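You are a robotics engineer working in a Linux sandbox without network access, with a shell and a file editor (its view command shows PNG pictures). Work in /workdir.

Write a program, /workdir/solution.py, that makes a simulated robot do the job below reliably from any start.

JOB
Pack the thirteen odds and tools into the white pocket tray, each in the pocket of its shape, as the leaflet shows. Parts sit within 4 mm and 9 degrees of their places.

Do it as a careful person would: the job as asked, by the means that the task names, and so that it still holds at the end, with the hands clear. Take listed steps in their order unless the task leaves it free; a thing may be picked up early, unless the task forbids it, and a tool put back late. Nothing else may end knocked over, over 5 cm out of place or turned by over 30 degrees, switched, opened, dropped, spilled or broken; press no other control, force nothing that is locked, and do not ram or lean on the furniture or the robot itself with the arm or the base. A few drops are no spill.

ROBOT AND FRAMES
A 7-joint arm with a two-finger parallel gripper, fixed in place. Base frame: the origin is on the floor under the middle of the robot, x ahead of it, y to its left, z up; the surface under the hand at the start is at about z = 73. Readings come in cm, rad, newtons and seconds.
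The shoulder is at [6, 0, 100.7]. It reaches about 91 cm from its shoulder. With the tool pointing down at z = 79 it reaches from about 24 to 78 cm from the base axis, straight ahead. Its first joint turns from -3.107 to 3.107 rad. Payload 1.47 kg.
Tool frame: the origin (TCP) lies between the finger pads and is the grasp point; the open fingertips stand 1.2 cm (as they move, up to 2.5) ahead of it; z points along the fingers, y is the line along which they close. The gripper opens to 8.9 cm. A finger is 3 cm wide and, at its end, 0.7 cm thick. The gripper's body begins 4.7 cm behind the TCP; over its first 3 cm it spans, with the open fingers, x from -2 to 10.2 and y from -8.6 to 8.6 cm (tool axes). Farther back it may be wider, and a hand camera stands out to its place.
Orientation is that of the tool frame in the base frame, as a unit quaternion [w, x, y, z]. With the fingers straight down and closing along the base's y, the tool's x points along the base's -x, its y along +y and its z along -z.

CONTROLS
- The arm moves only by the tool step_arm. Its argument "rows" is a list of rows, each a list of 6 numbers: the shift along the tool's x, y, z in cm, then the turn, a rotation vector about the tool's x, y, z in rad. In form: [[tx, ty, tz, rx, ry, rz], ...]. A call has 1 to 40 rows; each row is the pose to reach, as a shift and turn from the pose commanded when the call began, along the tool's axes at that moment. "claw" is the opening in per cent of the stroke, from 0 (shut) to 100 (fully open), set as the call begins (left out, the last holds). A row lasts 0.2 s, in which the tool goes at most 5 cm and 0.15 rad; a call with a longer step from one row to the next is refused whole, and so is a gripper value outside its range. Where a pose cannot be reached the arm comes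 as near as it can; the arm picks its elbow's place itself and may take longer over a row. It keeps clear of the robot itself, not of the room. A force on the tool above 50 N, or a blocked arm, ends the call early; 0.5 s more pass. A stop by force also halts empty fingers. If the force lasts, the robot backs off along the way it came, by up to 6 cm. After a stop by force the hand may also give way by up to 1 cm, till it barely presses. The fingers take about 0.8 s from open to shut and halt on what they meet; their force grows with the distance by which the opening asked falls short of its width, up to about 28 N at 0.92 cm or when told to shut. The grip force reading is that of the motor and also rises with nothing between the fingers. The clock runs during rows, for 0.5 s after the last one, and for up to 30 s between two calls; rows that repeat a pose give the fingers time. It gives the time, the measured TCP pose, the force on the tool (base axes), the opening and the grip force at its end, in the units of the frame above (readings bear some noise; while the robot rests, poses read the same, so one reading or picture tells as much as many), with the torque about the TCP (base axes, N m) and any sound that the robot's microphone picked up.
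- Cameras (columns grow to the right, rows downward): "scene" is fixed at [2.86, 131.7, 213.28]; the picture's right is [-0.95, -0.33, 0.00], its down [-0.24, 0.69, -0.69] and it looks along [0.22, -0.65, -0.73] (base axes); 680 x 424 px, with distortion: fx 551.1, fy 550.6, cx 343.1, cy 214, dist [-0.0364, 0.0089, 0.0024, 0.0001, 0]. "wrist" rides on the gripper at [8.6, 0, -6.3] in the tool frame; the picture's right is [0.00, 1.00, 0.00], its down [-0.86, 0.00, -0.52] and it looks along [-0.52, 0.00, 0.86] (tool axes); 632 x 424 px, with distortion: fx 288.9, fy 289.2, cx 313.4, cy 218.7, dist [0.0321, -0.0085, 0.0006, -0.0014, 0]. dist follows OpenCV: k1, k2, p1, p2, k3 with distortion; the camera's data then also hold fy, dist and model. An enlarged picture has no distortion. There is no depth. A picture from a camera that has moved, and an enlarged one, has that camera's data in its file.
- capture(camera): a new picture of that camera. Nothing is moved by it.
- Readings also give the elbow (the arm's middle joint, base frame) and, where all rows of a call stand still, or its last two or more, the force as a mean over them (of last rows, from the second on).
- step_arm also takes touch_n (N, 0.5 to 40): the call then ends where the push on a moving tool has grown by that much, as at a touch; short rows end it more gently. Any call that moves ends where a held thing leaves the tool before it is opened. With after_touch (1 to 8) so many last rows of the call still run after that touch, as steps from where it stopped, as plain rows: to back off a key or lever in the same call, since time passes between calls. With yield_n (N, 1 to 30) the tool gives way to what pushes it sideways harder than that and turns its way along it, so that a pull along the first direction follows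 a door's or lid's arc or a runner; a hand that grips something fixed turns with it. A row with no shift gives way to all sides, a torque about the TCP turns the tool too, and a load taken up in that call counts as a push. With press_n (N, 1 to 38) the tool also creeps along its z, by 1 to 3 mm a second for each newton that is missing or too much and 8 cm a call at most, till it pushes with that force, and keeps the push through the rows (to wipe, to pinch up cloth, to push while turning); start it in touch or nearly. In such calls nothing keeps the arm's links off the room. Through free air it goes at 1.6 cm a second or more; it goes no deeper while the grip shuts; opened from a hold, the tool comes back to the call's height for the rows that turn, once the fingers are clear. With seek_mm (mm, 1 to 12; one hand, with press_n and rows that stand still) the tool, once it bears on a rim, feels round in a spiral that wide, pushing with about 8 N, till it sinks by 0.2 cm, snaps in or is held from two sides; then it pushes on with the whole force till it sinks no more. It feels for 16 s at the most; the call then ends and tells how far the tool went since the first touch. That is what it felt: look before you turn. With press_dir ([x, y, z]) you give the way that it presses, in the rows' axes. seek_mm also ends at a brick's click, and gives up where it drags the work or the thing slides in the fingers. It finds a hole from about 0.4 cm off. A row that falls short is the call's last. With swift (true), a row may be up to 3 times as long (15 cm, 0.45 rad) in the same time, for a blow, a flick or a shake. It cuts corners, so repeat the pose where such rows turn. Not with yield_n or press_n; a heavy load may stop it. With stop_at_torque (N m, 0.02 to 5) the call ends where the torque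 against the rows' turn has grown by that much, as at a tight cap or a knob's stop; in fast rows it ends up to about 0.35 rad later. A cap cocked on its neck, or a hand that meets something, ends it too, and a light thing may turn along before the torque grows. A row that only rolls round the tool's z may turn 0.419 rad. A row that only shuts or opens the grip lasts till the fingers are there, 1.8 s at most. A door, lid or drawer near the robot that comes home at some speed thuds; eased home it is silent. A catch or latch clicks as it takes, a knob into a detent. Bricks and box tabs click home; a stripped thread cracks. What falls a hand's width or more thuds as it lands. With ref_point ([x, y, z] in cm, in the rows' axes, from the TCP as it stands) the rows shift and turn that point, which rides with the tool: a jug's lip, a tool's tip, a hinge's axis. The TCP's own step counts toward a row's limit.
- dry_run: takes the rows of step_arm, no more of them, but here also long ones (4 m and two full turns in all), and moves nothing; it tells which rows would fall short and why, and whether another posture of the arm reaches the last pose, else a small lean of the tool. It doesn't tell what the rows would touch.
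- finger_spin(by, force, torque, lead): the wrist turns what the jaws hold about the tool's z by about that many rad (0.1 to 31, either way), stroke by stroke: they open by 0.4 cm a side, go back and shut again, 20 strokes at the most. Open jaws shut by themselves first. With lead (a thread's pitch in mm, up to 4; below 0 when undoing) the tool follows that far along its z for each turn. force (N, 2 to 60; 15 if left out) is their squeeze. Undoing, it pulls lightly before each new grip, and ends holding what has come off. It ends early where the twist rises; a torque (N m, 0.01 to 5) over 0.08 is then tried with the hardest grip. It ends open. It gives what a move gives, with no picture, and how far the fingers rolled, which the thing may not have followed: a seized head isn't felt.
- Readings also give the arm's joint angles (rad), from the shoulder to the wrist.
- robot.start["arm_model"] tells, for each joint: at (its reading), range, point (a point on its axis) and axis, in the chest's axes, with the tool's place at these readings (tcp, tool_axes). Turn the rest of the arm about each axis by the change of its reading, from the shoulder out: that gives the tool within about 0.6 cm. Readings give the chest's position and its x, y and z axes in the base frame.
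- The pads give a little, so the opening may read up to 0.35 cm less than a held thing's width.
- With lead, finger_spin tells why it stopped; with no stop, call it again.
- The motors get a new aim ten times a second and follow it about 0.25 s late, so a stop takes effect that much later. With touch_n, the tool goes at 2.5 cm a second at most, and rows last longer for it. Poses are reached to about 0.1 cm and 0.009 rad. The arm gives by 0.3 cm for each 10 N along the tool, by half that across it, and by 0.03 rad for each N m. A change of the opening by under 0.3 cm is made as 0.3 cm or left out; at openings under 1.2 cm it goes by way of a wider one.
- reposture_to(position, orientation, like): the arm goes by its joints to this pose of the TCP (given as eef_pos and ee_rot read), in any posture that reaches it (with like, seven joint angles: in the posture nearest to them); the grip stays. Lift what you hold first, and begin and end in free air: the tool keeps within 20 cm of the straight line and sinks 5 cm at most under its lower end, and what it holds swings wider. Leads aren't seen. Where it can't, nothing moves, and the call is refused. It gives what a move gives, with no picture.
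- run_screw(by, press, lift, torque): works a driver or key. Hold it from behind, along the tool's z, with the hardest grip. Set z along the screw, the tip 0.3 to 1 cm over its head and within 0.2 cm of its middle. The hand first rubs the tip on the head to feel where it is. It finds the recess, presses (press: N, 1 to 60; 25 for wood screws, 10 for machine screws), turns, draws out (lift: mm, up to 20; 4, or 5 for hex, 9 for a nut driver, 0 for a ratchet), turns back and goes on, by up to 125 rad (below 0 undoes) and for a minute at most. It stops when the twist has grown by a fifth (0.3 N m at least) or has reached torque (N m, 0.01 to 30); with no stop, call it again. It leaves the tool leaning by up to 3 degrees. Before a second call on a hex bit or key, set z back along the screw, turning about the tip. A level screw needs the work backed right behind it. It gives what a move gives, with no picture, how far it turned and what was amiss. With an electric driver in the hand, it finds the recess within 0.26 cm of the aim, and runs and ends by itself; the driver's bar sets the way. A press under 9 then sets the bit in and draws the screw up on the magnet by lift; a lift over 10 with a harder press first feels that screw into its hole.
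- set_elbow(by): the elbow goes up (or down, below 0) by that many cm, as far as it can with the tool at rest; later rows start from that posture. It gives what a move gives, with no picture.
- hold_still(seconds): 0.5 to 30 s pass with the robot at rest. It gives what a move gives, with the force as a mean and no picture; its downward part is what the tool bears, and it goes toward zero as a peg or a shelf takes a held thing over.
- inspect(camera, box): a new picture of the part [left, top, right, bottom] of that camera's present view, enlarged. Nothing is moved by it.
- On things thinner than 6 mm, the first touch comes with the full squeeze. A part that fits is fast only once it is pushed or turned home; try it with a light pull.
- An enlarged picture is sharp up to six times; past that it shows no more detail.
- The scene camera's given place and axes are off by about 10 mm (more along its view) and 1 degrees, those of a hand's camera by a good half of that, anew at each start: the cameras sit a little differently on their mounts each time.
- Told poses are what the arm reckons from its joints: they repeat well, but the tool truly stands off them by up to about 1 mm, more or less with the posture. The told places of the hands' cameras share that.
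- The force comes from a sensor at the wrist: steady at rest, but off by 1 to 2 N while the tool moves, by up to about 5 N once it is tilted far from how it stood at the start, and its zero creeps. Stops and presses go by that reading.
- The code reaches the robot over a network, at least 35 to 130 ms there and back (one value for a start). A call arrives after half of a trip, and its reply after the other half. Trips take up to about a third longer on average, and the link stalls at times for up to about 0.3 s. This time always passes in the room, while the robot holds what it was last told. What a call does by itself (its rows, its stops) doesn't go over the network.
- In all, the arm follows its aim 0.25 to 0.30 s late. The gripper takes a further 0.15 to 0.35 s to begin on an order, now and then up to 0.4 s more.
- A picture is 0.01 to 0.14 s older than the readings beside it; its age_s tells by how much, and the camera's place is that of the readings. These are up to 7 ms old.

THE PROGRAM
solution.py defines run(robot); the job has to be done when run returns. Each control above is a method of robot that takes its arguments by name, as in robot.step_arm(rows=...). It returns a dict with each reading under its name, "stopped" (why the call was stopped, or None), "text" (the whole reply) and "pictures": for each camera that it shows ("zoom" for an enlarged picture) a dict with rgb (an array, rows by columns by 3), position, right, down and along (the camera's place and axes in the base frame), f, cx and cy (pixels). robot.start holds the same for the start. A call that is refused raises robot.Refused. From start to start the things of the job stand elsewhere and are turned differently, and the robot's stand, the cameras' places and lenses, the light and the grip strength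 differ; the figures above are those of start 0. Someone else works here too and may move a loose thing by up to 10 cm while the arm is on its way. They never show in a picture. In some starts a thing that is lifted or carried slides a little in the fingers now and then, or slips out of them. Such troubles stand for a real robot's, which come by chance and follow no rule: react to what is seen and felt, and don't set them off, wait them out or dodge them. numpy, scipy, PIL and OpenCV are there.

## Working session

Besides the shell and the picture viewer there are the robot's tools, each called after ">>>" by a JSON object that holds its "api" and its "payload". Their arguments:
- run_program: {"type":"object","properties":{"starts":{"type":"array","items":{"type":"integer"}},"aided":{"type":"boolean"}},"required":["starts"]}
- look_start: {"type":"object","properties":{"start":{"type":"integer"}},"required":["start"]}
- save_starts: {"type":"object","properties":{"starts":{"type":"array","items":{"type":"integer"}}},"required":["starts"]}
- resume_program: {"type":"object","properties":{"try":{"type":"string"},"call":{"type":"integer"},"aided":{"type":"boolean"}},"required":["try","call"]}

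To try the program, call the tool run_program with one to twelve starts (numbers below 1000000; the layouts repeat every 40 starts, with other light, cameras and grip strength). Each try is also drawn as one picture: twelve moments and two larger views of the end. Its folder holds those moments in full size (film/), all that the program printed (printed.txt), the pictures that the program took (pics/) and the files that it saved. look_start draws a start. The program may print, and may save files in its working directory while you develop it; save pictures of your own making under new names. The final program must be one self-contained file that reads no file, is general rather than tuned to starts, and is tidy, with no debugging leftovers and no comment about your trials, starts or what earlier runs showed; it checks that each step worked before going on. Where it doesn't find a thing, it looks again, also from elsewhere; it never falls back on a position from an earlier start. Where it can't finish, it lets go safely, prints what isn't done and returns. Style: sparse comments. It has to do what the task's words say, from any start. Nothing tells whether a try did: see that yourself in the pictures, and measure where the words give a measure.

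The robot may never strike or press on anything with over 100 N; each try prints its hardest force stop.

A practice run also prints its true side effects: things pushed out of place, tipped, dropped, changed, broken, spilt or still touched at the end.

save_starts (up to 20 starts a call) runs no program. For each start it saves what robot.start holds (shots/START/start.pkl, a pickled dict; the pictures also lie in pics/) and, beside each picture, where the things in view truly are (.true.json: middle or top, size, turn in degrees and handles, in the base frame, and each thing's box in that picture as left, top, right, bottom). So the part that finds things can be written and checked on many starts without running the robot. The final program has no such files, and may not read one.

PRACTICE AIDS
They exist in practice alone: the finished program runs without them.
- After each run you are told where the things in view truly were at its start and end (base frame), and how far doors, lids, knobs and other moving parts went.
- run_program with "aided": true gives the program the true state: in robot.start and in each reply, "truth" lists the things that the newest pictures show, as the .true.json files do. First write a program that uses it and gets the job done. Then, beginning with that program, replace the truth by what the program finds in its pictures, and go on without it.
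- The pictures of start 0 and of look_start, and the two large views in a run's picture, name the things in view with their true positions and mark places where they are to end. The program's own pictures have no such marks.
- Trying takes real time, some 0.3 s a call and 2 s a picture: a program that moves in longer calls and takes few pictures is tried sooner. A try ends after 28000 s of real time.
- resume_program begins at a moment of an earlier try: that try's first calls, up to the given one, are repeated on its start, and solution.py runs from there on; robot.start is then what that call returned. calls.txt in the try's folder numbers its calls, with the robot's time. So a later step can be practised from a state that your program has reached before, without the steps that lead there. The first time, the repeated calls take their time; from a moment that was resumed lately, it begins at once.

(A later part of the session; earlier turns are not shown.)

>>> {"api": "run_program", "payload": {"starts": [0,1,2,6,7,8,16,23,30,33,36,39], "aided": true}}

```text
start 0: the program ran to its end; ended at 35 s after 22 calls; force stops 0; side effects: none; picture: runs/008_start0/film.png
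truly, at the start (base frame, cm): white pocket tray middle [45.4, 17.7, 74.1], turned -90.0 degrees; green screwdriver middle [34.0, 39.0, 74.2], turned 176.0 degrees; short red brush middle [49.8, -7.8, 73.9], turned -21.0 degrees; blue marker middle [60.4, 42.8, 74.0], turned 89.0 degrees; porcelain fuse holder middle [35.5, -13.6, 74.2], turned 106.0 degrees; orange timer middle [31.1, -2.7, 74.5], turned -97.0 degrees; round black buzzer middle [64.4, -17.4, 74.0], turned -176.0 degrees; white phone charger middle [52.6, 42.8, 74.4], turned -15.0 degrees; yellow transformer middle [29.6, 6.3, 74.8], turned -19.0 degrees; dark red scent bottle middle [28.1, 34.1, 76.4], turned 7.0 degrees; teal block battery middle [38.8, 55.5, 75.4], turned -29.0 degrees; tall blue capacitor middle [61.7, 30.8, 75.1], turned 82.0 degrees; tall blue capacitor middle [61.9, 0.4, 75.1], turned 2.0 degrees; round silver motor middle [28.3, 48.6, 75.6], turned 2.0 degrees
truly, at the end (base frame, cm): white pocket tray middle [45.4, 17.7, 74.1], turned -90.0 degrees; green screwdriver middle [34.0, 39.0, 74.2], turned 176.0 degrees; short red brush middle [49.8, -7.8, 73.9], turned -21.0 degrees; blue marker middle [60.4, 42.8, 74.0], turned 89.0 degrees; porcelain fuse holder middle [35.5, -13.6, 74.2], turned 106.0 degrees; orange timer middle [31.1, -2.7, 74.5], turned -97.0 degrees; white phone charger middle [52.6, 42.8, 74.4], turned -15.0 degrees; yellow transformer middle [29.6, 6.3, 74.8], turned -19.0 degrees; dark red scent bottle middle [28.1, 34.1, 76.4], turned 7.0 degrees; teal block battery middle [38.8, 55.5, 75.4], turned -29.0 degrees; tall blue capacitor middle [61.7, 30.8, 75.1], turned 82.0 degrees; tall blue capacitor middle [61.9, 0.4, 75.1], turned 2.0 degrees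; round silver motor middle [28.3, 48.6, 75.6], turned 2.0 degrees; leaflet middle [78.1, 23.8, 86.3], turned -98.0 degrees
True [(0.99, 717), (0.96, 717), (0.98, 595)] [45.6 17.6 71.7] [ 0.3  -0.62  0.07  2.57  0.07  0.66 -0.06]

start 1: the program ran to its end; ended at 31 s after 17 calls; force stops 0; side effects: none; picture: runs/008_start1/film.png
truly, at the start (base frame, cm): white pocket tray middle [58.4, -20.0, 74.1], turned -178.0 degrees; green screwdriver middle [61.3, 17.4, 74.2], turned 15.0 degrees; short red brush middle [48.8, -54.5, 73.9], turned 86.0 degrees; blue marker middle [67.9, 3.3, 74.0], turned -47.0 degrees; porcelain fuse holder middle [43.8, -44.0, 74.2], turned -172.0 degrees; orange timer middle [63.5, -37.9, 74.5], turned 146.0 degrees; round black buzzer middle [76.5, -44.6, 74.0], turned -165.0 degrees; white phone charger middle [47.8, 14.6, 74.4], turned 78.0 degrees; yellow transformer middle [49.1, -38.3, 74.8], turned 94.0 degrees; dark red scent bottle middle [50.1, 24.5, 76.4], turned 161.0 degrees; teal block battery middle [51.5, 7.3, 75.4], turned 127.0 degrees; tall blue capacitor middle [46.5, 0.2, 75.1], turned -146.0 degrees; tall blue capacitor middle [51.2, -44.3, 75.1], turned 35.0 degrees; round silver motor middle [53.1, 1.4, 75.6], turned 47.0 degrees
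truly, at the end (base frame, cm): white pocket tray middle [58.4, -20.0, 74.1], turned -178.0 degrees; green screwdriver middle [61.3, 17.4, 74.2], turned 15.0 degrees; short red brush middle [48.8, -54.5, 73.9], turned 86.0 degrees; blue marker middle [67.9, 3.3, 74.0], turned -47.0 degrees; porcelain fuse holder middle [43.8, -44.0, 74.2], turned -172.0 degrees; orange timer middle [63.5, -37.9, 74.5], turned 146.0 degrees; round black buzzer middle [76.5, -44.6, 74.0], turned -165.0 degrees; white phone charger middle [47.8, 14.6, 74.4], turned 78.0 degrees; yellow transformer middle [49.1, -38.3, 74.8], turned 94.0 degrees; teal block battery middle [51.5, 7.3, 75.4], turned 127.0 degrees; tall blue capacitor middle [46.5, 0.2, 75.1], turned -146.0 degrees; tall blue capacitor middle [51.2, -44.3, 75.1], turned 35.0 degrees; round silver motor middle [53.1, 1.4, 75.6], turned 47.0 degrees; leaflet middle [90.0, -12.9, 86.3], turned -100.0 degrees
True [(0.99, 717), (0.98, 717), (0.98, 625)] [ 58.5 -20.3  73. ] [-0.44 -0.29  0.12  2.32  0.07  0.58 -0.05]

start 2: the program ran to its end; ended at 31 s after 17 calls; force stops 0; side effects: none; picture: runs/008_start2/film.png
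truly, at the start (base frame, cm): white pocket tray middle [45.5, -16.4, 74.1], turned -90.0 degrees; green screwdriver middle [53.9, 18.2, 74.2], turned 18.0 degrees; short red brush middle [35.6, -46.0, 73.9], turned -86.0 degrees; blue marker middle [36.4, 21.7, 74.0], turned 47.0 degrees; porcelain fuse holder middle [60.6, -36.5, 74.2], turned -115.0 degrees; orange timer middle [69.8, -52.6, 74.5], turned -72.0 degrees; round black buzzer middle [63.0, -15.6, 74.0], turned 78.0 degrees; white phone charger middle [28.2, -1.7, 74.4], turned 14.0 degrees; yellow transformer middle [45.0, -39.3, 74.8], turned 138.0 degrees; dark red scent bottle middle [32.8, 10.4, 76.4], turned -173.0 degrees; teal block battery middle [52.6, 9.1, 75.4], turned 2.0 degrees; tall blue capacitor middle [27.1, 20.2, 75.1], turned -71.0 degrees; tall blue capacitor middle [30.5, -20.7, 75.1], turned -121.0 degrees; round silver motor middle [26.6, -15.3, 75.6], turned -102.0 degrees; peg tin middle [52.5, -69.0, 75.0], turned -90.0 degrees
truly, at the end (base frame, cm): white pocket tray middle [45.5, -16.4, 74.1], turned -90.0 degrees; green screwdriver middle [53.9, 18.2, 74.2], turned 18.0 degrees; short red brush middle [35.6, -46.0, 73.9], turned -86.0 degrees; blue marker middle [36.4, 21.7, 74.0], turned 47.0 degrees; porcelain fuse holder middle [60.6, -36.5, 74.2], turned -115.0 degrees; orange timer middle [69.8, -52.6, 74.5], turned -72.0 degrees; round black buzzer middle [63.0, -15.6, 74.0], turned 78.0 degrees; white phone charger middle [28.2, -1.7, 74.4], turned 14.0 degrees; yellow transformer middle [45.0, -39.3, 74.8], turned 138.0 degrees; dark red scent bottle middle [32.8, 10.4, 76.4], turned -173.0 degrees; teal block battery middle [52.6, 9.1, 75.4], turned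 2.0 degrees; tall blue capacitor middle [27.1, 20.2, 75.1], turned -71.0 degrees; tall blue capacitor middle [30.5, -20.7, 75.1], turned -121.0 degrees; round silver motor middle [26.6, -15.3, 75.6], turned -102.0 degrees; leaflet middle [80.1, -20.8, 86.3], turned -85.0 degrees
True [(0.99, 717), (0.96, 640), (0.98, 619)] [ 45.5 -16.8  73. ] [-0.3  -0.7  -0.1   2.62 -0.12  0.69  0.1 ]

start 6: the program ran to its end; ended at 31 s after 17 calls; force stops 0; side effects: none; picture: runs/008_start6/film.png
truly, at the start (base frame, cm): white pocket tray middle [34.9, 38.1, 74.1], turned -48.0 degrees; green screwdriver middle [10.5, 61.8, 74.2], turned -146.0 degrees; short red brush middle [69.9, 34.5, 73.9], turned 180.0 degrees; blue marker middle [46.2, 53.9, 74.0], turned 118.0 degrees; porcelain fuse holder middle [69.3, 20.6, 74.2], turned 40.0 degrees; orange timer middle [84.2, 38.4, 74.5], turned 121.0 degrees; round black buzzer middle [49.7, 15.3, 74.0], turned -69.0 degrees; white phone charger middle [50.2, 61.9, 74.4], turned 73.0 degrees; yellow transformer middle [56.4, 41.8, 74.8], turned 152.0 degrees; dark red scent bottle middle [54.6, 54.4, 76.4], turned -23.0 degrees; teal block battery middle [15.2, 54.2, 75.4], turned 37.0 degrees; tall blue capacitor middle [33.5, 63.6, 75.1], turned 94.0 degrees; tall blue capacitor middle [63.1, 13.4, 75.1], turned -29.0 degrees; round silver motor middle [8.2, 50.7, 75.6], turned -138.0 degrees
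truly, at the end (base frame, cm): white pocket tray middle [34.9, 38.1, 74.1], turned -48.0 degrees; green screwdriver middle [10.5, 61.8, 74.2], turned -146.0 degrees; short red brush middle [69.9, 34.5, 73.9], turned 180.0 degrees; blue marker middle [46.2, 53.9, 74.0], turned 118.0 degrees; porcelain fuse holder middle [69.3, 20.6, 74.2], turned 40.0 degrees; orange timer middle [84.2, 38.4, 74.5], turned 121.0 degrees; round black buzzer middle [49.7, 15.3, 74.0], turned -69.0 degrees; white phone charger middle [50.2, 61.9, 74.4], turned 73.0 degrees; yellow transformer middle [56.4, 41.8, 74.8], turned 152.0 degrees; dark red scent bottle middle [54.6, 54.4, 76.4], turned -23.0 degrees; teal block battery middle [15.2, 54.2, 75.4], turned 37.0 degrees; tall blue capacitor middle [33.5, 63.6, 75.1], turned 94.0 degrees; tall blue capacitor middle [63.1, 13.4, 75.1], turned -29.0 degrees; round silver motor middle [8.2, 50.7, 75.6], turned -138.0 degrees
True [(0.99, 717), (0.98, 392), (0.98, 671)] [35.3 38.2 71.6] [ 0.52 -0.59  0.35  2.52  0.35  0.67 -0.26]

start 7: the program ran to its end; ended at 31 s after 17 calls; force stops 0; side effects: none; picture: runs/008_start7/film.png
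truly, at the start (base frame, cm): white pocket tray middle [53.0, 41.9, 74.1], turned 125.0 degrees; green screwdriver middle [9.2, 54.6, 74.2], turned -177.0 degrees; short red brush middle [78.1, 21.8, 73.9], turned 95.0 degrees; blue marker middle [39.8, 65.4, 74.0], turned -69.0 degrees; porcelain fuse holder middle [61.9, 9.1, 74.2], turned -142.0 degrees; orange timer middle [38.9, 22.6, 74.5], turned 34.0 degrees; round black buzzer middle [52.1, 7.3, 74.0], turned 36.0 degrees; white phone charger middle [30.6, 52.6, 74.4], turned -94.0 degrees; yellow transformer middle [50.7, 15.4, 74.8], turned 114.0 degrees; dark red scent bottle middle [30.9, 33.8, 76.4], turned 46.0 degrees; teal block battery middle [26.0, 40.8, 75.4], turned 153.0 degrees; tall blue capacitor middle [20.4, 53.0, 75.1], turned 144.0 degrees; tall blue capacitor middle [65.8, 5.9, 75.1], turned 11.0 degrees; round silver motor middle [26.3, 60.7, 75.6], turned -105.0 degrees; stub aerial middle [6.7, 66.1, 76.5], turned -45.0 degrees
truly, at the end (base frame, cm): white pocket tray middle [53.0, 41.9, 74.1], turned 125.0 degrees; short red brush middle [78.1, 21.8, 73.9], turned 95.0 degrees; porcelain fuse holder middle [61.9, 9.1, 74.2], turned -142.0 degrees; orange timer middle [38.9, 22.6, 74.5], turned 34.0 degrees; round black buzzer middle [52.1, 7.3, 74.0], turned 36.0 degrees; white phone charger middle [30.6, 52.6, 74.4], turned -94.0 degrees; yellow transformer middle [50.7, 15.4, 74.8], turned 114.0 degrees; dark red scent bottle middle [30.9, 33.8, 76.4], turned 46.0 degrees; teal block battery middle [26.0, 40.8, 75.4], turned 153.0 degrees; tall blue capacitor middle [20.4, 53.0, 75.1], turned 144.0 degrees; tall blue capacitor middle [65.8, 5.9, 75.1], turned 11.0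 degrees; leaflet middle [69.2, 64.0, 86.3], turned -37.0 degrees
True [(0.98, 717), (0.96, 717), (0.95, 717)] [52.6 41.6 73.6] [ 0.58 -0.3   0.16  2.32  0.08  0.58 -0.06]

start 8: the program ran to its end; ended at 31 s after 17 calls; force stops 0; side effects: none; picture: runs/008_start8/film.png
truly, at the start (base frame, cm): white pocket tray middle [43.5, 35.0, 74.1], turned -45.0 degrees; green screwdriver middle [25.0, 54.9, 74.2], turned -54.0 degrees; short red brush middle [68.4, 13.2, 73.9], turned 46.0 degrees; blue marker middle [53.9, 47.8, 74.0], turned 122.0 degrees; porcelain fuse holder middle [53.3, 9.0, 74.2], turned 168.0 degrees; orange timer middle [64.3, 36.7, 74.5], turned 30.0 degrees; round black buzzer middle [60.1, 21.7, 74.0], turned 114.0 degrees; white phone charger middle [15.4, 52.6, 74.4], turned 168.0 degrees; yellow transformer middle [75.6, 24.9, 74.8], turned -28.0 degrees; dark red scent bottle middle [42.7, 60.5, 76.4], turned -21.0 degrees; teal block battery middle [19.3, 32.9, 75.4], turned 50.0 degrees; tall blue capacitor middle [12.2, 46.1, 75.1], turned 172.0 degrees; tall blue capacitor middle [30.9, 23.4, 75.1], turned 77.0 degrees; round silver motor middle [33.1, 60.7, 75.6], turned -52.0 degrees
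truly, at the end (base frame, cm): white pocket tray middle [43.5, 35.0, 74.1], turned -45.0 degrees; green screwdriver middle [25.0, 54.9, 74.2], turned -54.0 degrees; short red brush middle [68.4, 13.2, 73.9], turned 46.0 degrees; blue marker middle [53.9, 47.8, 74.0], turned 122.0 degrees; porcelain fuse holder middle [53.3, 9.0, 74.2], turned 168.0 degrees; orange timer middle [64.3, 36.7, 74.5], turned 30.0 degrees; round black buzzer middle [60.1, 21.7, 74.0], turned 114.0 degrees; white phone charger middle [15.4, 52.6, 74.4], turned 168.0 degrees; yellow transformer middle [75.6, 24.9, 74.8], turned -28.0 degrees; dark red scent bottle middle [42.7, 60.5, 76.4], turned -21.0 degrees; teal block battery middle [19.3, 32.9, 75.4], turned 50.0 degrees; tall blue capacitor middle [12.2, 46.1, 75.1], turned 172.0 degrees; tall blue capacitor middle [30.9, 23.4, 75.1], turned 77.0 degrees; leaflet middle [60.2, 62.3, 86.3], turned -45.0 degrees
True [(0.98, 717), (0.98, 717), (0.98, 645)] [43.8 34.7 73.5] [ 0.61 -0.4   0.14  2.4   0.11  0.59 -0.08]

start 16: the program ran to its end; ended at 32 s after 17 calls; force stops 0; side effects: none; picture: runs/008_start16/film.png
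truly, at the start (base frame, cm): white pocket tray middle [42.4, 32.0, 74.1], turned -124.0 degrees; green screwdriver middle [31.9, 62.4, 74.2], turned 17.0 degrees; short red brush middle [85.5, 19.0, 73.9], turned -122.0 degrees; blue marker middle [55.4, 48.4, 74.0], turned 138.0 degrees; porcelain fuse holder middle [68.3, 1.2, 74.2], turned -119.0 degrees; orange timer middle [63.6, 11.6, 74.5], turned -30.0 degrees; round black buzzer middle [66.1, 20.2, 74.0], turned -121.0 degrees; white phone charger middle [26.1, 41.0, 74.4], turned -38.0 degrees; yellow transformer middle [50.1, 8.8, 74.8], turned 7.0 degrees; dark red scent bottle middle [13.8, 52.1, 76.4], turned -110.0 degrees; teal block battery middle [34.3, 49.2, 75.4], turned 115.0 degrees; tall blue capacitor middle [15.2, 41.2, 75.1], turned 114.0 degrees; tall blue capacitor middle [58.3, 15.6, 75.1], turned -36.0 degrees; round silver motor middle [19.4, 34.1, 75.6], turned 83.0 degrees
truly, at the end (base frame, cm): white pocket tray middle [42.4, 32.0, 74.1], turned -124.0 degrees; green screwdriver middle [31.9, 62.4, 74.2], turned 17.0 degrees; short red brush middle [85.5, 19.0, 73.9], turned -122.0 degrees; blue marker middle [55.4, 48.4, 74.0], turned 138.0 degrees; porcelain fuse holder middle [68.3, 1.2, 74.2], turned -119.0 degrees; orange timer middle [63.6, 11.6, 74.5], turned -30.0 degrees; round black buzzer middle [66.1, 20.2, 74.0], turned -121.0 degrees; white phone charger middle [26.1, 41.0, 74.4], turned -38.0 degrees; yellow transformer middle [50.1, 8.8, 74.8], turned 7.0 degrees; dark red scent bottle middle [13.8, 52.1, 76.4], turned -110.0 degrees; teal block battery middle [34.3, 49.2, 75.4], turned 115.0 degrees; tall blue capacitor middle [15.2, 41.2, 75.1], turned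 114.0 degrees; tall blue capacitor middle [58.3, 15.6, 75.1], turned -36.0 degrees; round silver motor middle [19.4, 34.1, 75.6], turned 83.0 degrees; leaflet middle [71.2, 54.2, 86.3], turned -51.0 degrees
True [(0.96, 717), (0.98, 600), (0.99, 568)] [42.4 31.8 73.4] [ 1.07 -0.52 -0.31  2.48 -0.28  0.63  0.2 ]

start 23: the program ran to its end; ended at 31 s after 17 calls; force stops 0; side effects: none; picture: runs/008_start23/film.png
truly, at the start (base frame, cm): white pocket tray middle [52.8, 26.0, 74.1], turned -44.0 degrees; green screwdriver middle [30.3, 37.3, 74.2], turned 49.0 degrees; short red brush middle [79.5, 16.9, 73.9], turned 112.0 degrees; blue marker middle [42.2, 51.8, 74.0], turned 24.0 degrees; porcelain fuse holder middle [74.3, 4.8, 74.2], turned 35.0 degrees; orange timer middle [64.2, 1.6, 74.5], turned 84.0 degrees; round black buzzer middle [65.3, -11.8, 74.0], turned -166.0 degrees; white phone charger middle [16.9, 44.2, 74.4], turned 5.0 degrees; yellow transformer middle [70.1, 13.7, 74.8], turned 108.0 degrees; dark red scent bottle middle [62.9, 37.5, 76.4], turned 115.0 degrees; teal block battery middle [44.6, 8.8, 75.4], turned -144.0 degrees; tall blue capacitor middle [19.9, 35.1, 75.1], turned 5.0 degrees; tall blue capacitor middle [73.8, -3.8, 75.1], turned -109.0 degrees; round silver motor middle [31.5, 21.9, 75.6], turned -150.0 degrees; stub aerial middle [13.8, 52.0, 76.5], turned -45.0 degrees
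truly, at the end (base frame, cm): white pocket tray middle [52.8, 26.0, 74.1], turned -44.0 degrees; green screwdriver middle [30.3, 37.3, 74.2], turned 49.0 degrees; short red brush middle [79.5, 16.9, 73.9], turned 112.0 degrees; blue marker middle [42.2, 51.8, 74.0], turned 24.0 degrees; porcelain fuse holder middle [74.3, 4.8, 74.2], turned 35.0 degrees; orange timer middle [64.2, 1.6, 74.5], turned 84.0 degrees; round black buzzer middle [65.3, -11.8, 74.0], turned -166.0 degrees; white phone charger middle [16.9, 44.2, 74.4], turned 5.0 degrees; yellow transformer middle [70.1, 13.7, 74.8], turned 108.0 degrees; dark red scent bottle middle [62.9, 37.5, 76.4], turned 115.0 degrees; teal block battery middle [44.6, 8.8, 75.4], turned -144.0 degrees; tall blue capacitor middle [19.9, 35.1, 75.1], turned 5.0 degrees; tall blue capacitor middle [73.8, -3.8, 75.1], turned -109.0 degrees; round silver motor middle [31.5, 21.9, 75.6], turned -150.0 degrees; leaflet middle [75.7, 49.3, 86.3], turned -54.0 degrees
True [(0.99, 717), (0.96, 717), (0.93, 646)] [52.8 26.6 73.9] [ 0.23 -0.3   0.26  2.31  0.14  0.58 -0.1 ]

start 30: the program ran to its end; ended at 32 s after 17 calls; force stops 0; side effects: none; picture: runs/008_start30/film.png
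truly, at the start (base frame, cm): white pocket tray middle [48.1, 25.1, 74.1], turned -43.0 degrees; green screwdriver middle [34.5, 53.3, 74.2], turned 52.0 degrees; short red brush middle [77.2, 20.8, 73.9], turned 179.0 degrees; blue marker middle [30.6, 16.2, 74.0], turned -29.0 degrees; porcelain fuse holder middle [71.3, -3.2, 74.2], turned 130.0 degrees; orange timer middle [66.4, 14.4, 74.5], turned 28.0 degrees; round black buzzer middle [40.2, 9.4, 74.0], turned -76.0 degrees; white phone charger middle [14.3, 47.8, 74.4], turned -13.0 degrees; yellow transformer middle [66.9, 28.2, 74.8], turned 50.0 degrees; dark red scent bottle middle [40.7, 46.3, 76.4], turned -167.0 degrees; teal block battery middle [27.6, 39.2, 75.4], turned -148.0 degrees; tall blue capacitor middle [63.5, 33.1, 75.1], turned -178.0 degrees; tall blue capacitor middle [72.0, 11.3, 75.1], turned -135.0 degrees; round silver motor middle [17.3, 38.0, 75.6], turned -59.0 degrees; stub aerial middle [6.7, 52.0, 76.5], turned -45.0 degrees; radio front shell middle [14.5, 66.8, 75.2], turned -45.0 degrees
truly, at the end (base frame, cm): white pocket tray middle [48.1, 25.1, 74.1], turned -43.0 degrees; short red brush middle [77.2, 20.8, 73.9], turned 179.0 degrees; blue marker middle [30.6, 16.2, 74.0], turned -29.0 degrees; porcelain fuse holder middle [71.3, -3.2, 74.2], turned 130.0 degrees; orange timer middle [66.4, 14.4, 74.5], turned 28.0 degrees; round black buzzer middle [40.2, 9.4, 74.0], turned -76.0 degrees; white phone charger middle [14.3, 47.8, 74.4], turned -13.0 degrees; yellow transformer middle [66.9, 28.2, 74.8], turned 50.0 degrees; dark red scent bottle middle [40.7, 46.3, 76.4], turned -167.0 degrees; teal block battery middle [27.6, 39.2, 75.4], turned -148.0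 degrees; tall blue capacitor middle [63.5, 33.1, 75.1], turned -178.0 degrees; tall blue capacitor middle [72.0, 11.3, 75.1], turned -135.0 degrees; round silver motor middle [17.3, 38.0, 75.6], turned -59.0 degrees; leaflet middle [65.4, 51.4, 86.3], turned -45.0 degrees
True [(0.98, 717), (0.77, 717), (0.97, 631)] [47.7 24.8 72.7] [ 0.46 -0.47  0.04  2.46  0.03  0.6  -0.02]

start 33: the program ran to its end; ended at 32 s after 17 calls; force stops 0; side effects: none; picture: runs/008_start33/film.png
truly, at the start (base frame, cm): white pocket tray middle [46.6, -4.4, 74.1], turned 7.0 degrees; green screwdriver middle [53.3, 27.7, 74.2], turned 4.0 degrees; short red brush middle [58.7, -33.2, 73.9], turned -129.0 degrees; blue marker middle [56.1, 17.6, 74.0], turned 15.0 degrees; porcelain fuse holder middle [32.5, -25.1, 74.2], turned 26.0 degrees; orange timer middle [29.9, -39.2, 74.5], turned -44.0 degrees; round black buzzer middle [42.5, -40.9, 74.0], turned -10.0 degrees; white phone charger middle [39.4, 16.5, 74.4], turned 9.0 degrees; yellow transformer middle [41.9, -27.5, 74.8], turned -39.0 degrees; dark red scent bottle middle [34.8, 34.3, 76.4], turned 157.0 degrees; teal block battery middle [33.4, 21.4, 75.4], turned -5.0 degrees; tall blue capacitor middle [26.0, -2.1, 75.1], turned 89.0 degrees; tall blue capacitor middle [48.3, -41.5, 75.1], turned 139.0 degrees; round silver motor middle [32.6, 13.4, 75.6], turned -24.0 degrees; stub aerial middle [36.5, 42.0, 76.5], turned -90.0 degrees; radio front shell middle [52.5, 47.0, 75.2], turned -90.0 degrees
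truly, at the end (base frame, cm): white pocket tray middle [46.6, -4.4, 74.1], turned 7.0 degrees; green screwdriver middle [53.3, 27.7, 74.2], turned 4.0 degrees; short red brush middle [58.7, -33.2, 73.9], turned -129.0 degrees; blue marker middle [56.1, 17.6, 74.0], turned 15.0 degrees; porcelain fuse holder middle [32.5, -25.1, 74.2], turned 26.0 degrees; orange timer middle [29.9, -39.2, 74.5], turned -44.0 degrees; round black buzzer middle [42.5, -40.9, 74.0], turned -10.0 degrees; white phone charger middle [39.4, 16.5, 74.4], turned 9.0 degrees; yellow transformer middle [41.9, -27.5, 74.8], turned -39.0 degrees; dark red scent bottle middle [34.8, 34.3, 76.4], turned 157.0 degrees; teal block battery middle [33.4, 21.4, 75.4], turned -5.0 degrees; tall blue capacitor middle [26.0, -2.1, 75.1], turned 89.0 degrees; tall blue capacitor middle [48.3, -41.5, 75.1], turned 139.0 degrees; round silver motor middle [32.6, 13.4, 75.6], turned -24.0 degrees; leaflet middle [79.7, -0.7, 86.3], turned -86.0 degrees
True [(0.99, 717), (0.98, 703), (0.99, 621)] [46.3 -4.4 72.9] [ 0.   -0.9  -0.13  2.71 -0.17  0.79  0.13]

start 36: the program ran to its end; ended at 33 s after 17 calls; force stops 0; side effects: none; picture: runs/008_start36/film.png
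truly, at the start (base frame, cm): white pocket tray middle [54.1, 24.4, 74.1], turned -45.0 degrees; green screwdriver middle [21.9, 42.1, 74.2], turned -157.0 degrees; short red brush middle [86.7, 11.1, 73.9], turned -102.0 degrees; blue marker middle [42.1, 60.3, 74.0], turned 28.0 degrees; porcelain fuse holder middle [55.9, -4.0, 74.2], turned 158.0 degrees; orange timer middle [70.1, -5.1, 74.5], turned 159.0 degrees; round black buzzer middle [80.2, 23.8, 74.0], turned 166.0 degrees; white phone charger middle [45.4, 10.6, 74.4], turned 109.0 degrees; yellow transformer middle [75.5, 7.6, 74.8], turned 100.0 degrees; dark red scent bottle middle [30.5, 24.2, 76.4], turned 109.0 degrees; teal block battery middle [34.1, 35.0, 75.4], turned -164.0 degrees; tall blue capacitor middle [72.6, 31.7, 75.1], turned -71.0 degrees; tall blue capacitor middle [63.2, 5.8, 75.1], turned -49.0 degrees; round silver motor middle [45.0, 51.2, 75.6], turned -45.0 degrees
truly, at the end (base frame, cm): white pocket tray middle [54.1, 24.4, 74.1], turned -45.0 degrees; green screwdriver middle [21.9, 42.1, 74.2], turned -157.0 degrees; short red brush middle [86.7, 11.1, 73.9], turned -102.0 degrees; blue marker middle [42.1, 60.3, 74.0], turned 28.0 degrees; porcelain fuse holder middle [55.9, -4.0, 74.2], turned 158.0 degrees; orange timer middle [70.1, -5.1, 74.5], turned 159.0 degrees; round black buzzer middle [80.2, 23.8, 74.0], turned 166.0 degrees; white phone charger middle [45.4, 10.6, 74.4], turned 109.0 degrees; yellow transformer middle [75.5, 7.6, 74.8], turned 100.0 degrees; dark red scent bottle middle [30.5, 24.2, 76.4], turned 109.0 degrees; teal block battery middle [34.1, 35.0, 75.4], turned -164.0 degrees; tall blue capacitor middle [72.6, 31.7, 75.1],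 turned -71.0 degrees; tall blue capacitor middle [63.2, 5.8, 75.1], turned -49.0 degrees; round silver motor middle [45.0, 51.2, 75.6], turned -45.0 degrees; leaflet middle [76.4, 51.6, 86.3], turned -44.0 degrees
True [(0.99, 717), (0.98, 717), (0.98, 641)] [54.3 24.9 72.5] [ 0.72 -0.3  -0.24  2.32 -0.14  0.57  0.1 ]

start 39: the program ran to its end; ended at 32 s after 17 calls; force stops 0; side effects: none; picture: runs/008_start39/film.png
truly, at the start (base frame, cm): white pocket tray middle [54.1, 38.5, 74.1], turned -45.0 degrees; green screwdriver middle [32.2, 64.5, 74.2], turned 44.0 degrees; short red brush middle [53.7, 13.9, 73.9], turned 126.0 degrees; blue marker middle [20.7, 49.9, 74.0], turned -63.0 degrees; porcelain fuse holder middle [69.6, 12.2, 74.2], turned 156.0 degrees; orange timer middle [64.8, 2.5, 74.5], turned -151.0 degrees; round black buzzer middle [66.3, 20.9, 74.0], turned 166.0 degrees; white phone charger middle [39.8, 57.6, 74.4], turned 61.0 degrees; yellow transformer middle [81.4, 28.4, 74.8], turned -85.0 degrees; dark red scent bottle middle [65.6, 52.5, 76.4], turned 174.0 degrees; teal block battery middle [61.7, 57.4, 75.4], turned 11.0 degrees; tall blue capacitor middle [35.9, 30.5, 75.1], turned -101.0 degrees; tall blue capacitor middle [45.6, 25.6, 75.1], turned -18.0 degrees; round silver motor middle [35.0, 48.9, 75.6], turned -25.0 degrees; stub aerial middle [13.8, 66.1, 76.5], turned -45.0 degrees; brass thumb nut middle [3.2, 68.2, 73.7], turned -45.0 degrees
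truly, at the end (base frame, cm): white pocket tray middle [54.1, 38.5, 74.1], turned -45.0 degrees; green screwdriver middle [32.2, 64.5, 74.2], turned 44.0 degrees; short red brush middle [53.7, 13.9, 73.9], turned 126.0 degrees; blue marker middle [20.7, 49.9, 74.0], turned -63.0 degrees; porcelain fuse holder middle [69.6, 12.2, 74.2], turned 156.0 degrees; orange timer middle [64.8, 2.5, 74.5], turned -151.0 degrees; round black buzzer middle [66.3, 20.9, 74.0], turned 166.0 degrees; white phone charger middle [39.8, 57.6, 74.4], turned 61.0 degrees; yellow transformer middle [81.4, 28.4, 74.8], turned -85.0 degrees; dark red scent bottle middle [65.6, 52.5, 76.4], turned 174.0 degrees; teal block battery middle [61.7, 57.4, 75.4], turned 11.0 degrees; tall blue capacitor middle [35.9, 30.5, 75.1], turned -101.0 degrees; tall blue capacitor middle [45.6, 25.6, 75.1], turned -18.0 degrees; round silver motor middle [35.0, 48.9, 75.6], turned -25.0 degrees; leaflet middle [72.1, 69.3, 86.3], turned -50.0 degrees
True [(0.99, 717), (0.96, 717), (0.95, 717)] [54.3 38.1 72. ] [ 0.82 -0.3  -0.12  2.32 -0.07  0.57  0.05]
```

```bash
cd /workdir
python3 -c "
import pickle,cv2,numpy as np
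g=lambda v:np.ascontiguousarray(v['rgb'][:,:,::-1])
rows=[]
for s in (6,33,36):
    V=pickle.load(open(f'runs/008_start{s}/views.pkl','rb')); rows.append(np.hstack([g(V[i]) for i in (1,0,2)]))
cv2.imwrite('dev/a.jpg',np.vstack(rows),[1,90])
V=pickle.load(open('runs/008_start0/views.pkl','rb'))
cv2.imwrite('dev/b.jpg',np.hstack([cv2.rotate(cv2.resize(g(v),(632,424)),cv2.ROTATE_180) for v in V[-2:]]),[1,92])
"
```

```text
(no output)
```

View /workdir/dev/a.jpg

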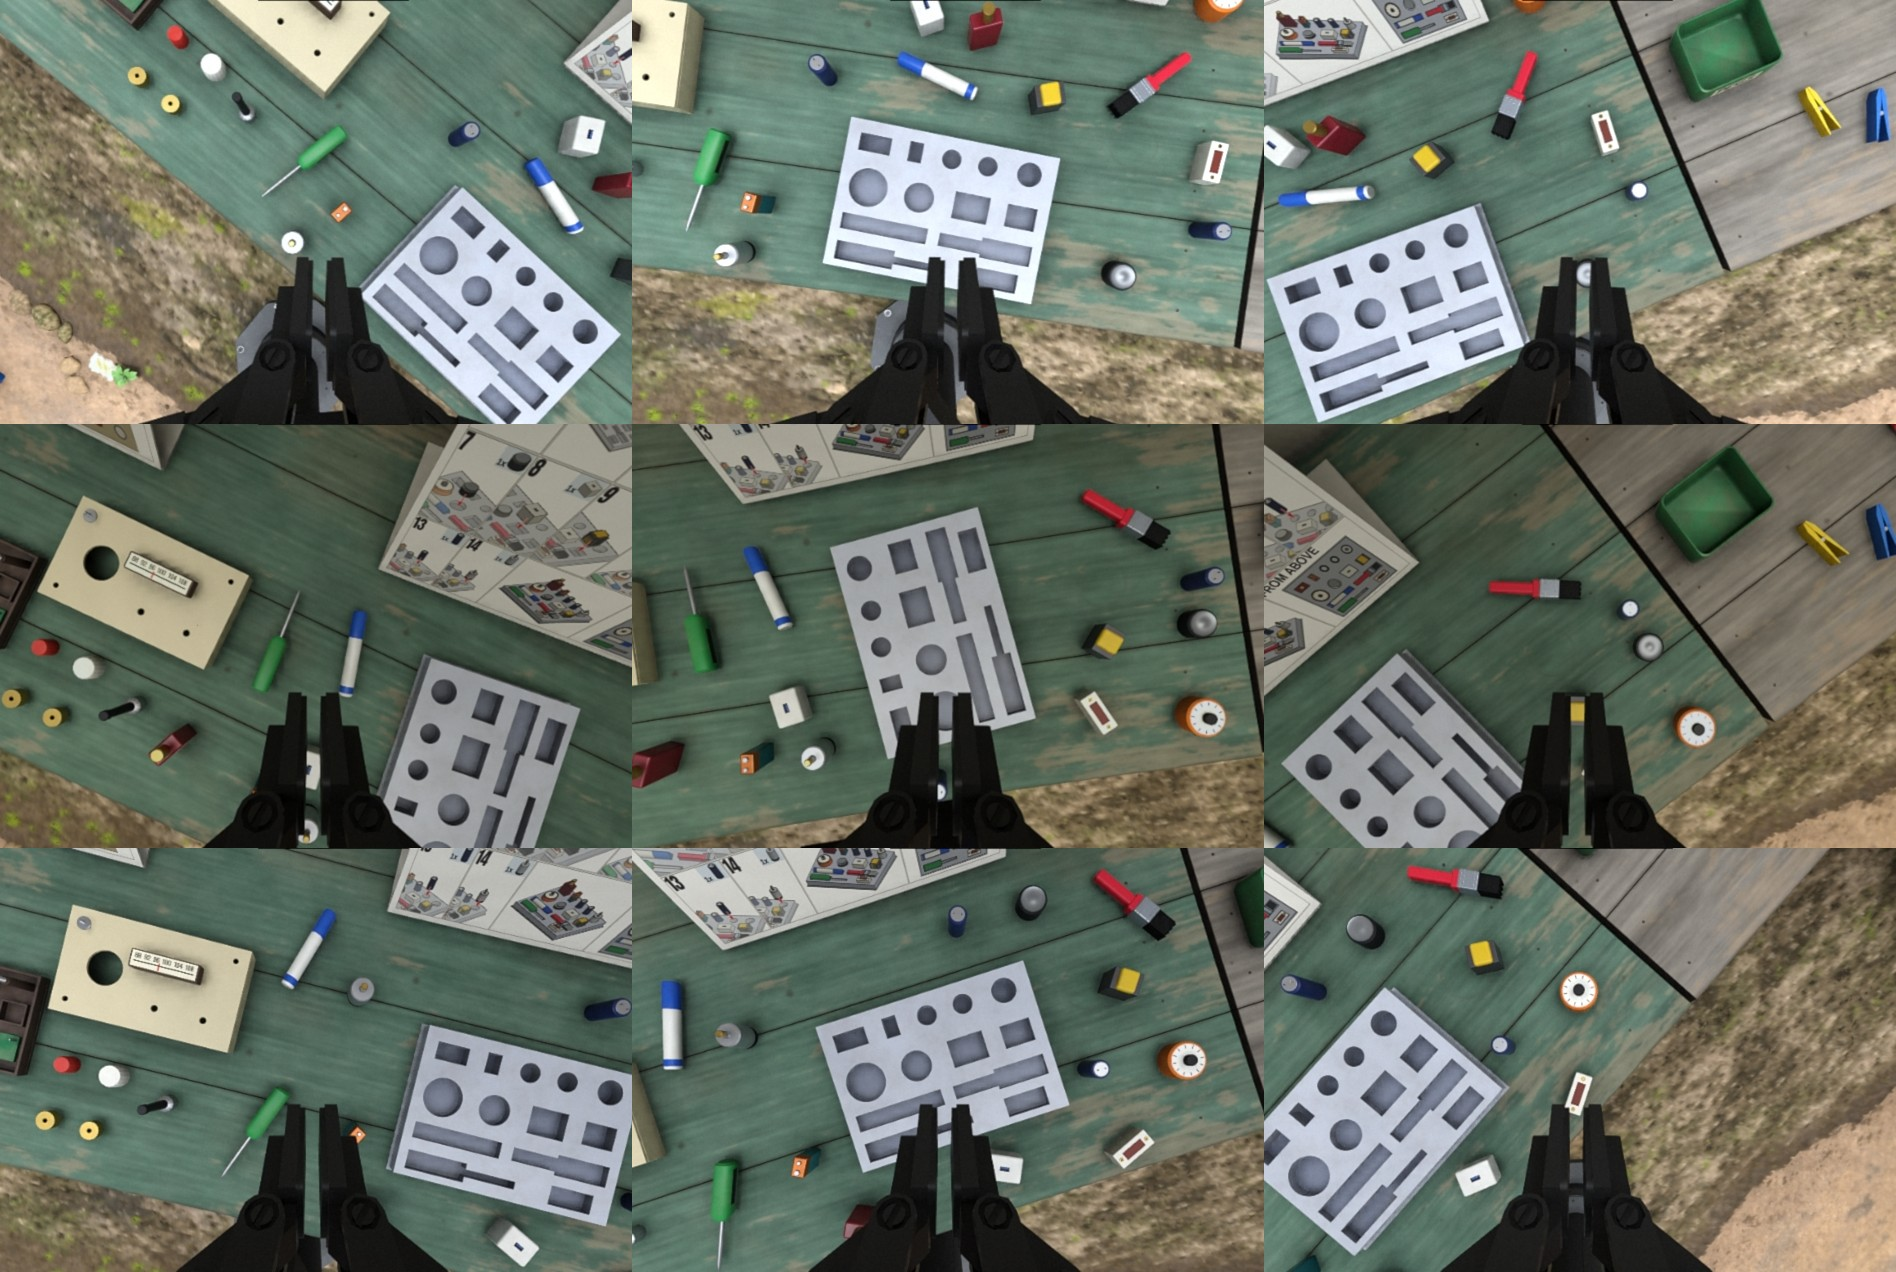

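View /workdir/dev/b.jpg

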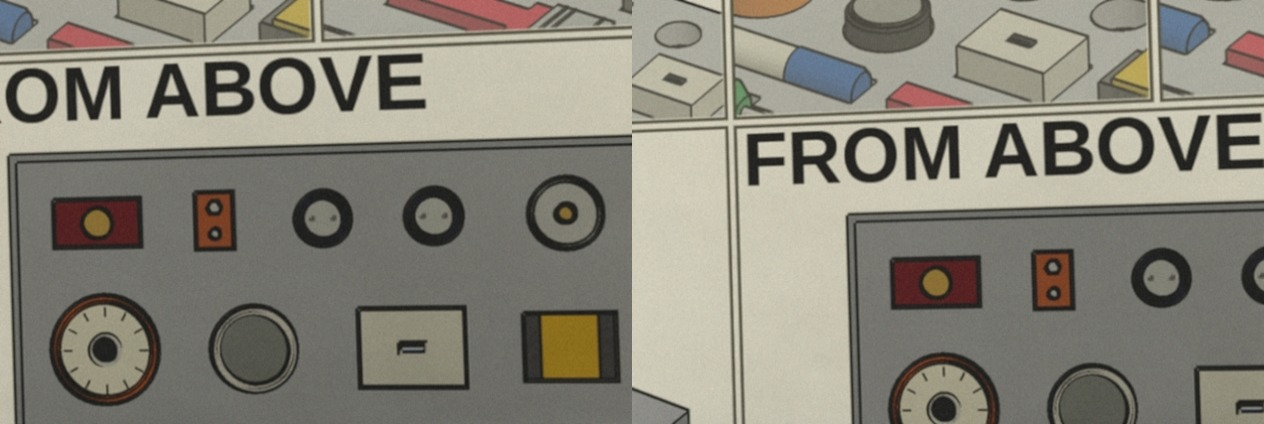

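```bash
cd /workdir && ls && wc -l src/* dev/*.py
```

```text
dev
pics
runs
shots
solution.py
src
start0
  164 src/a_geom.py
   47 src/b_models.py
  200 src/c_vision.py
  116 src/d_arm.py
   27 dev/base.py
   31 dev/collect.py
   51 dev/fitdims.py
  527 dev/lib.py
   20 dev/models.py
   10 dev/t_tray.py
   72 dev/trayba.py
   88 dev/trayba2.py
 1353 total
```

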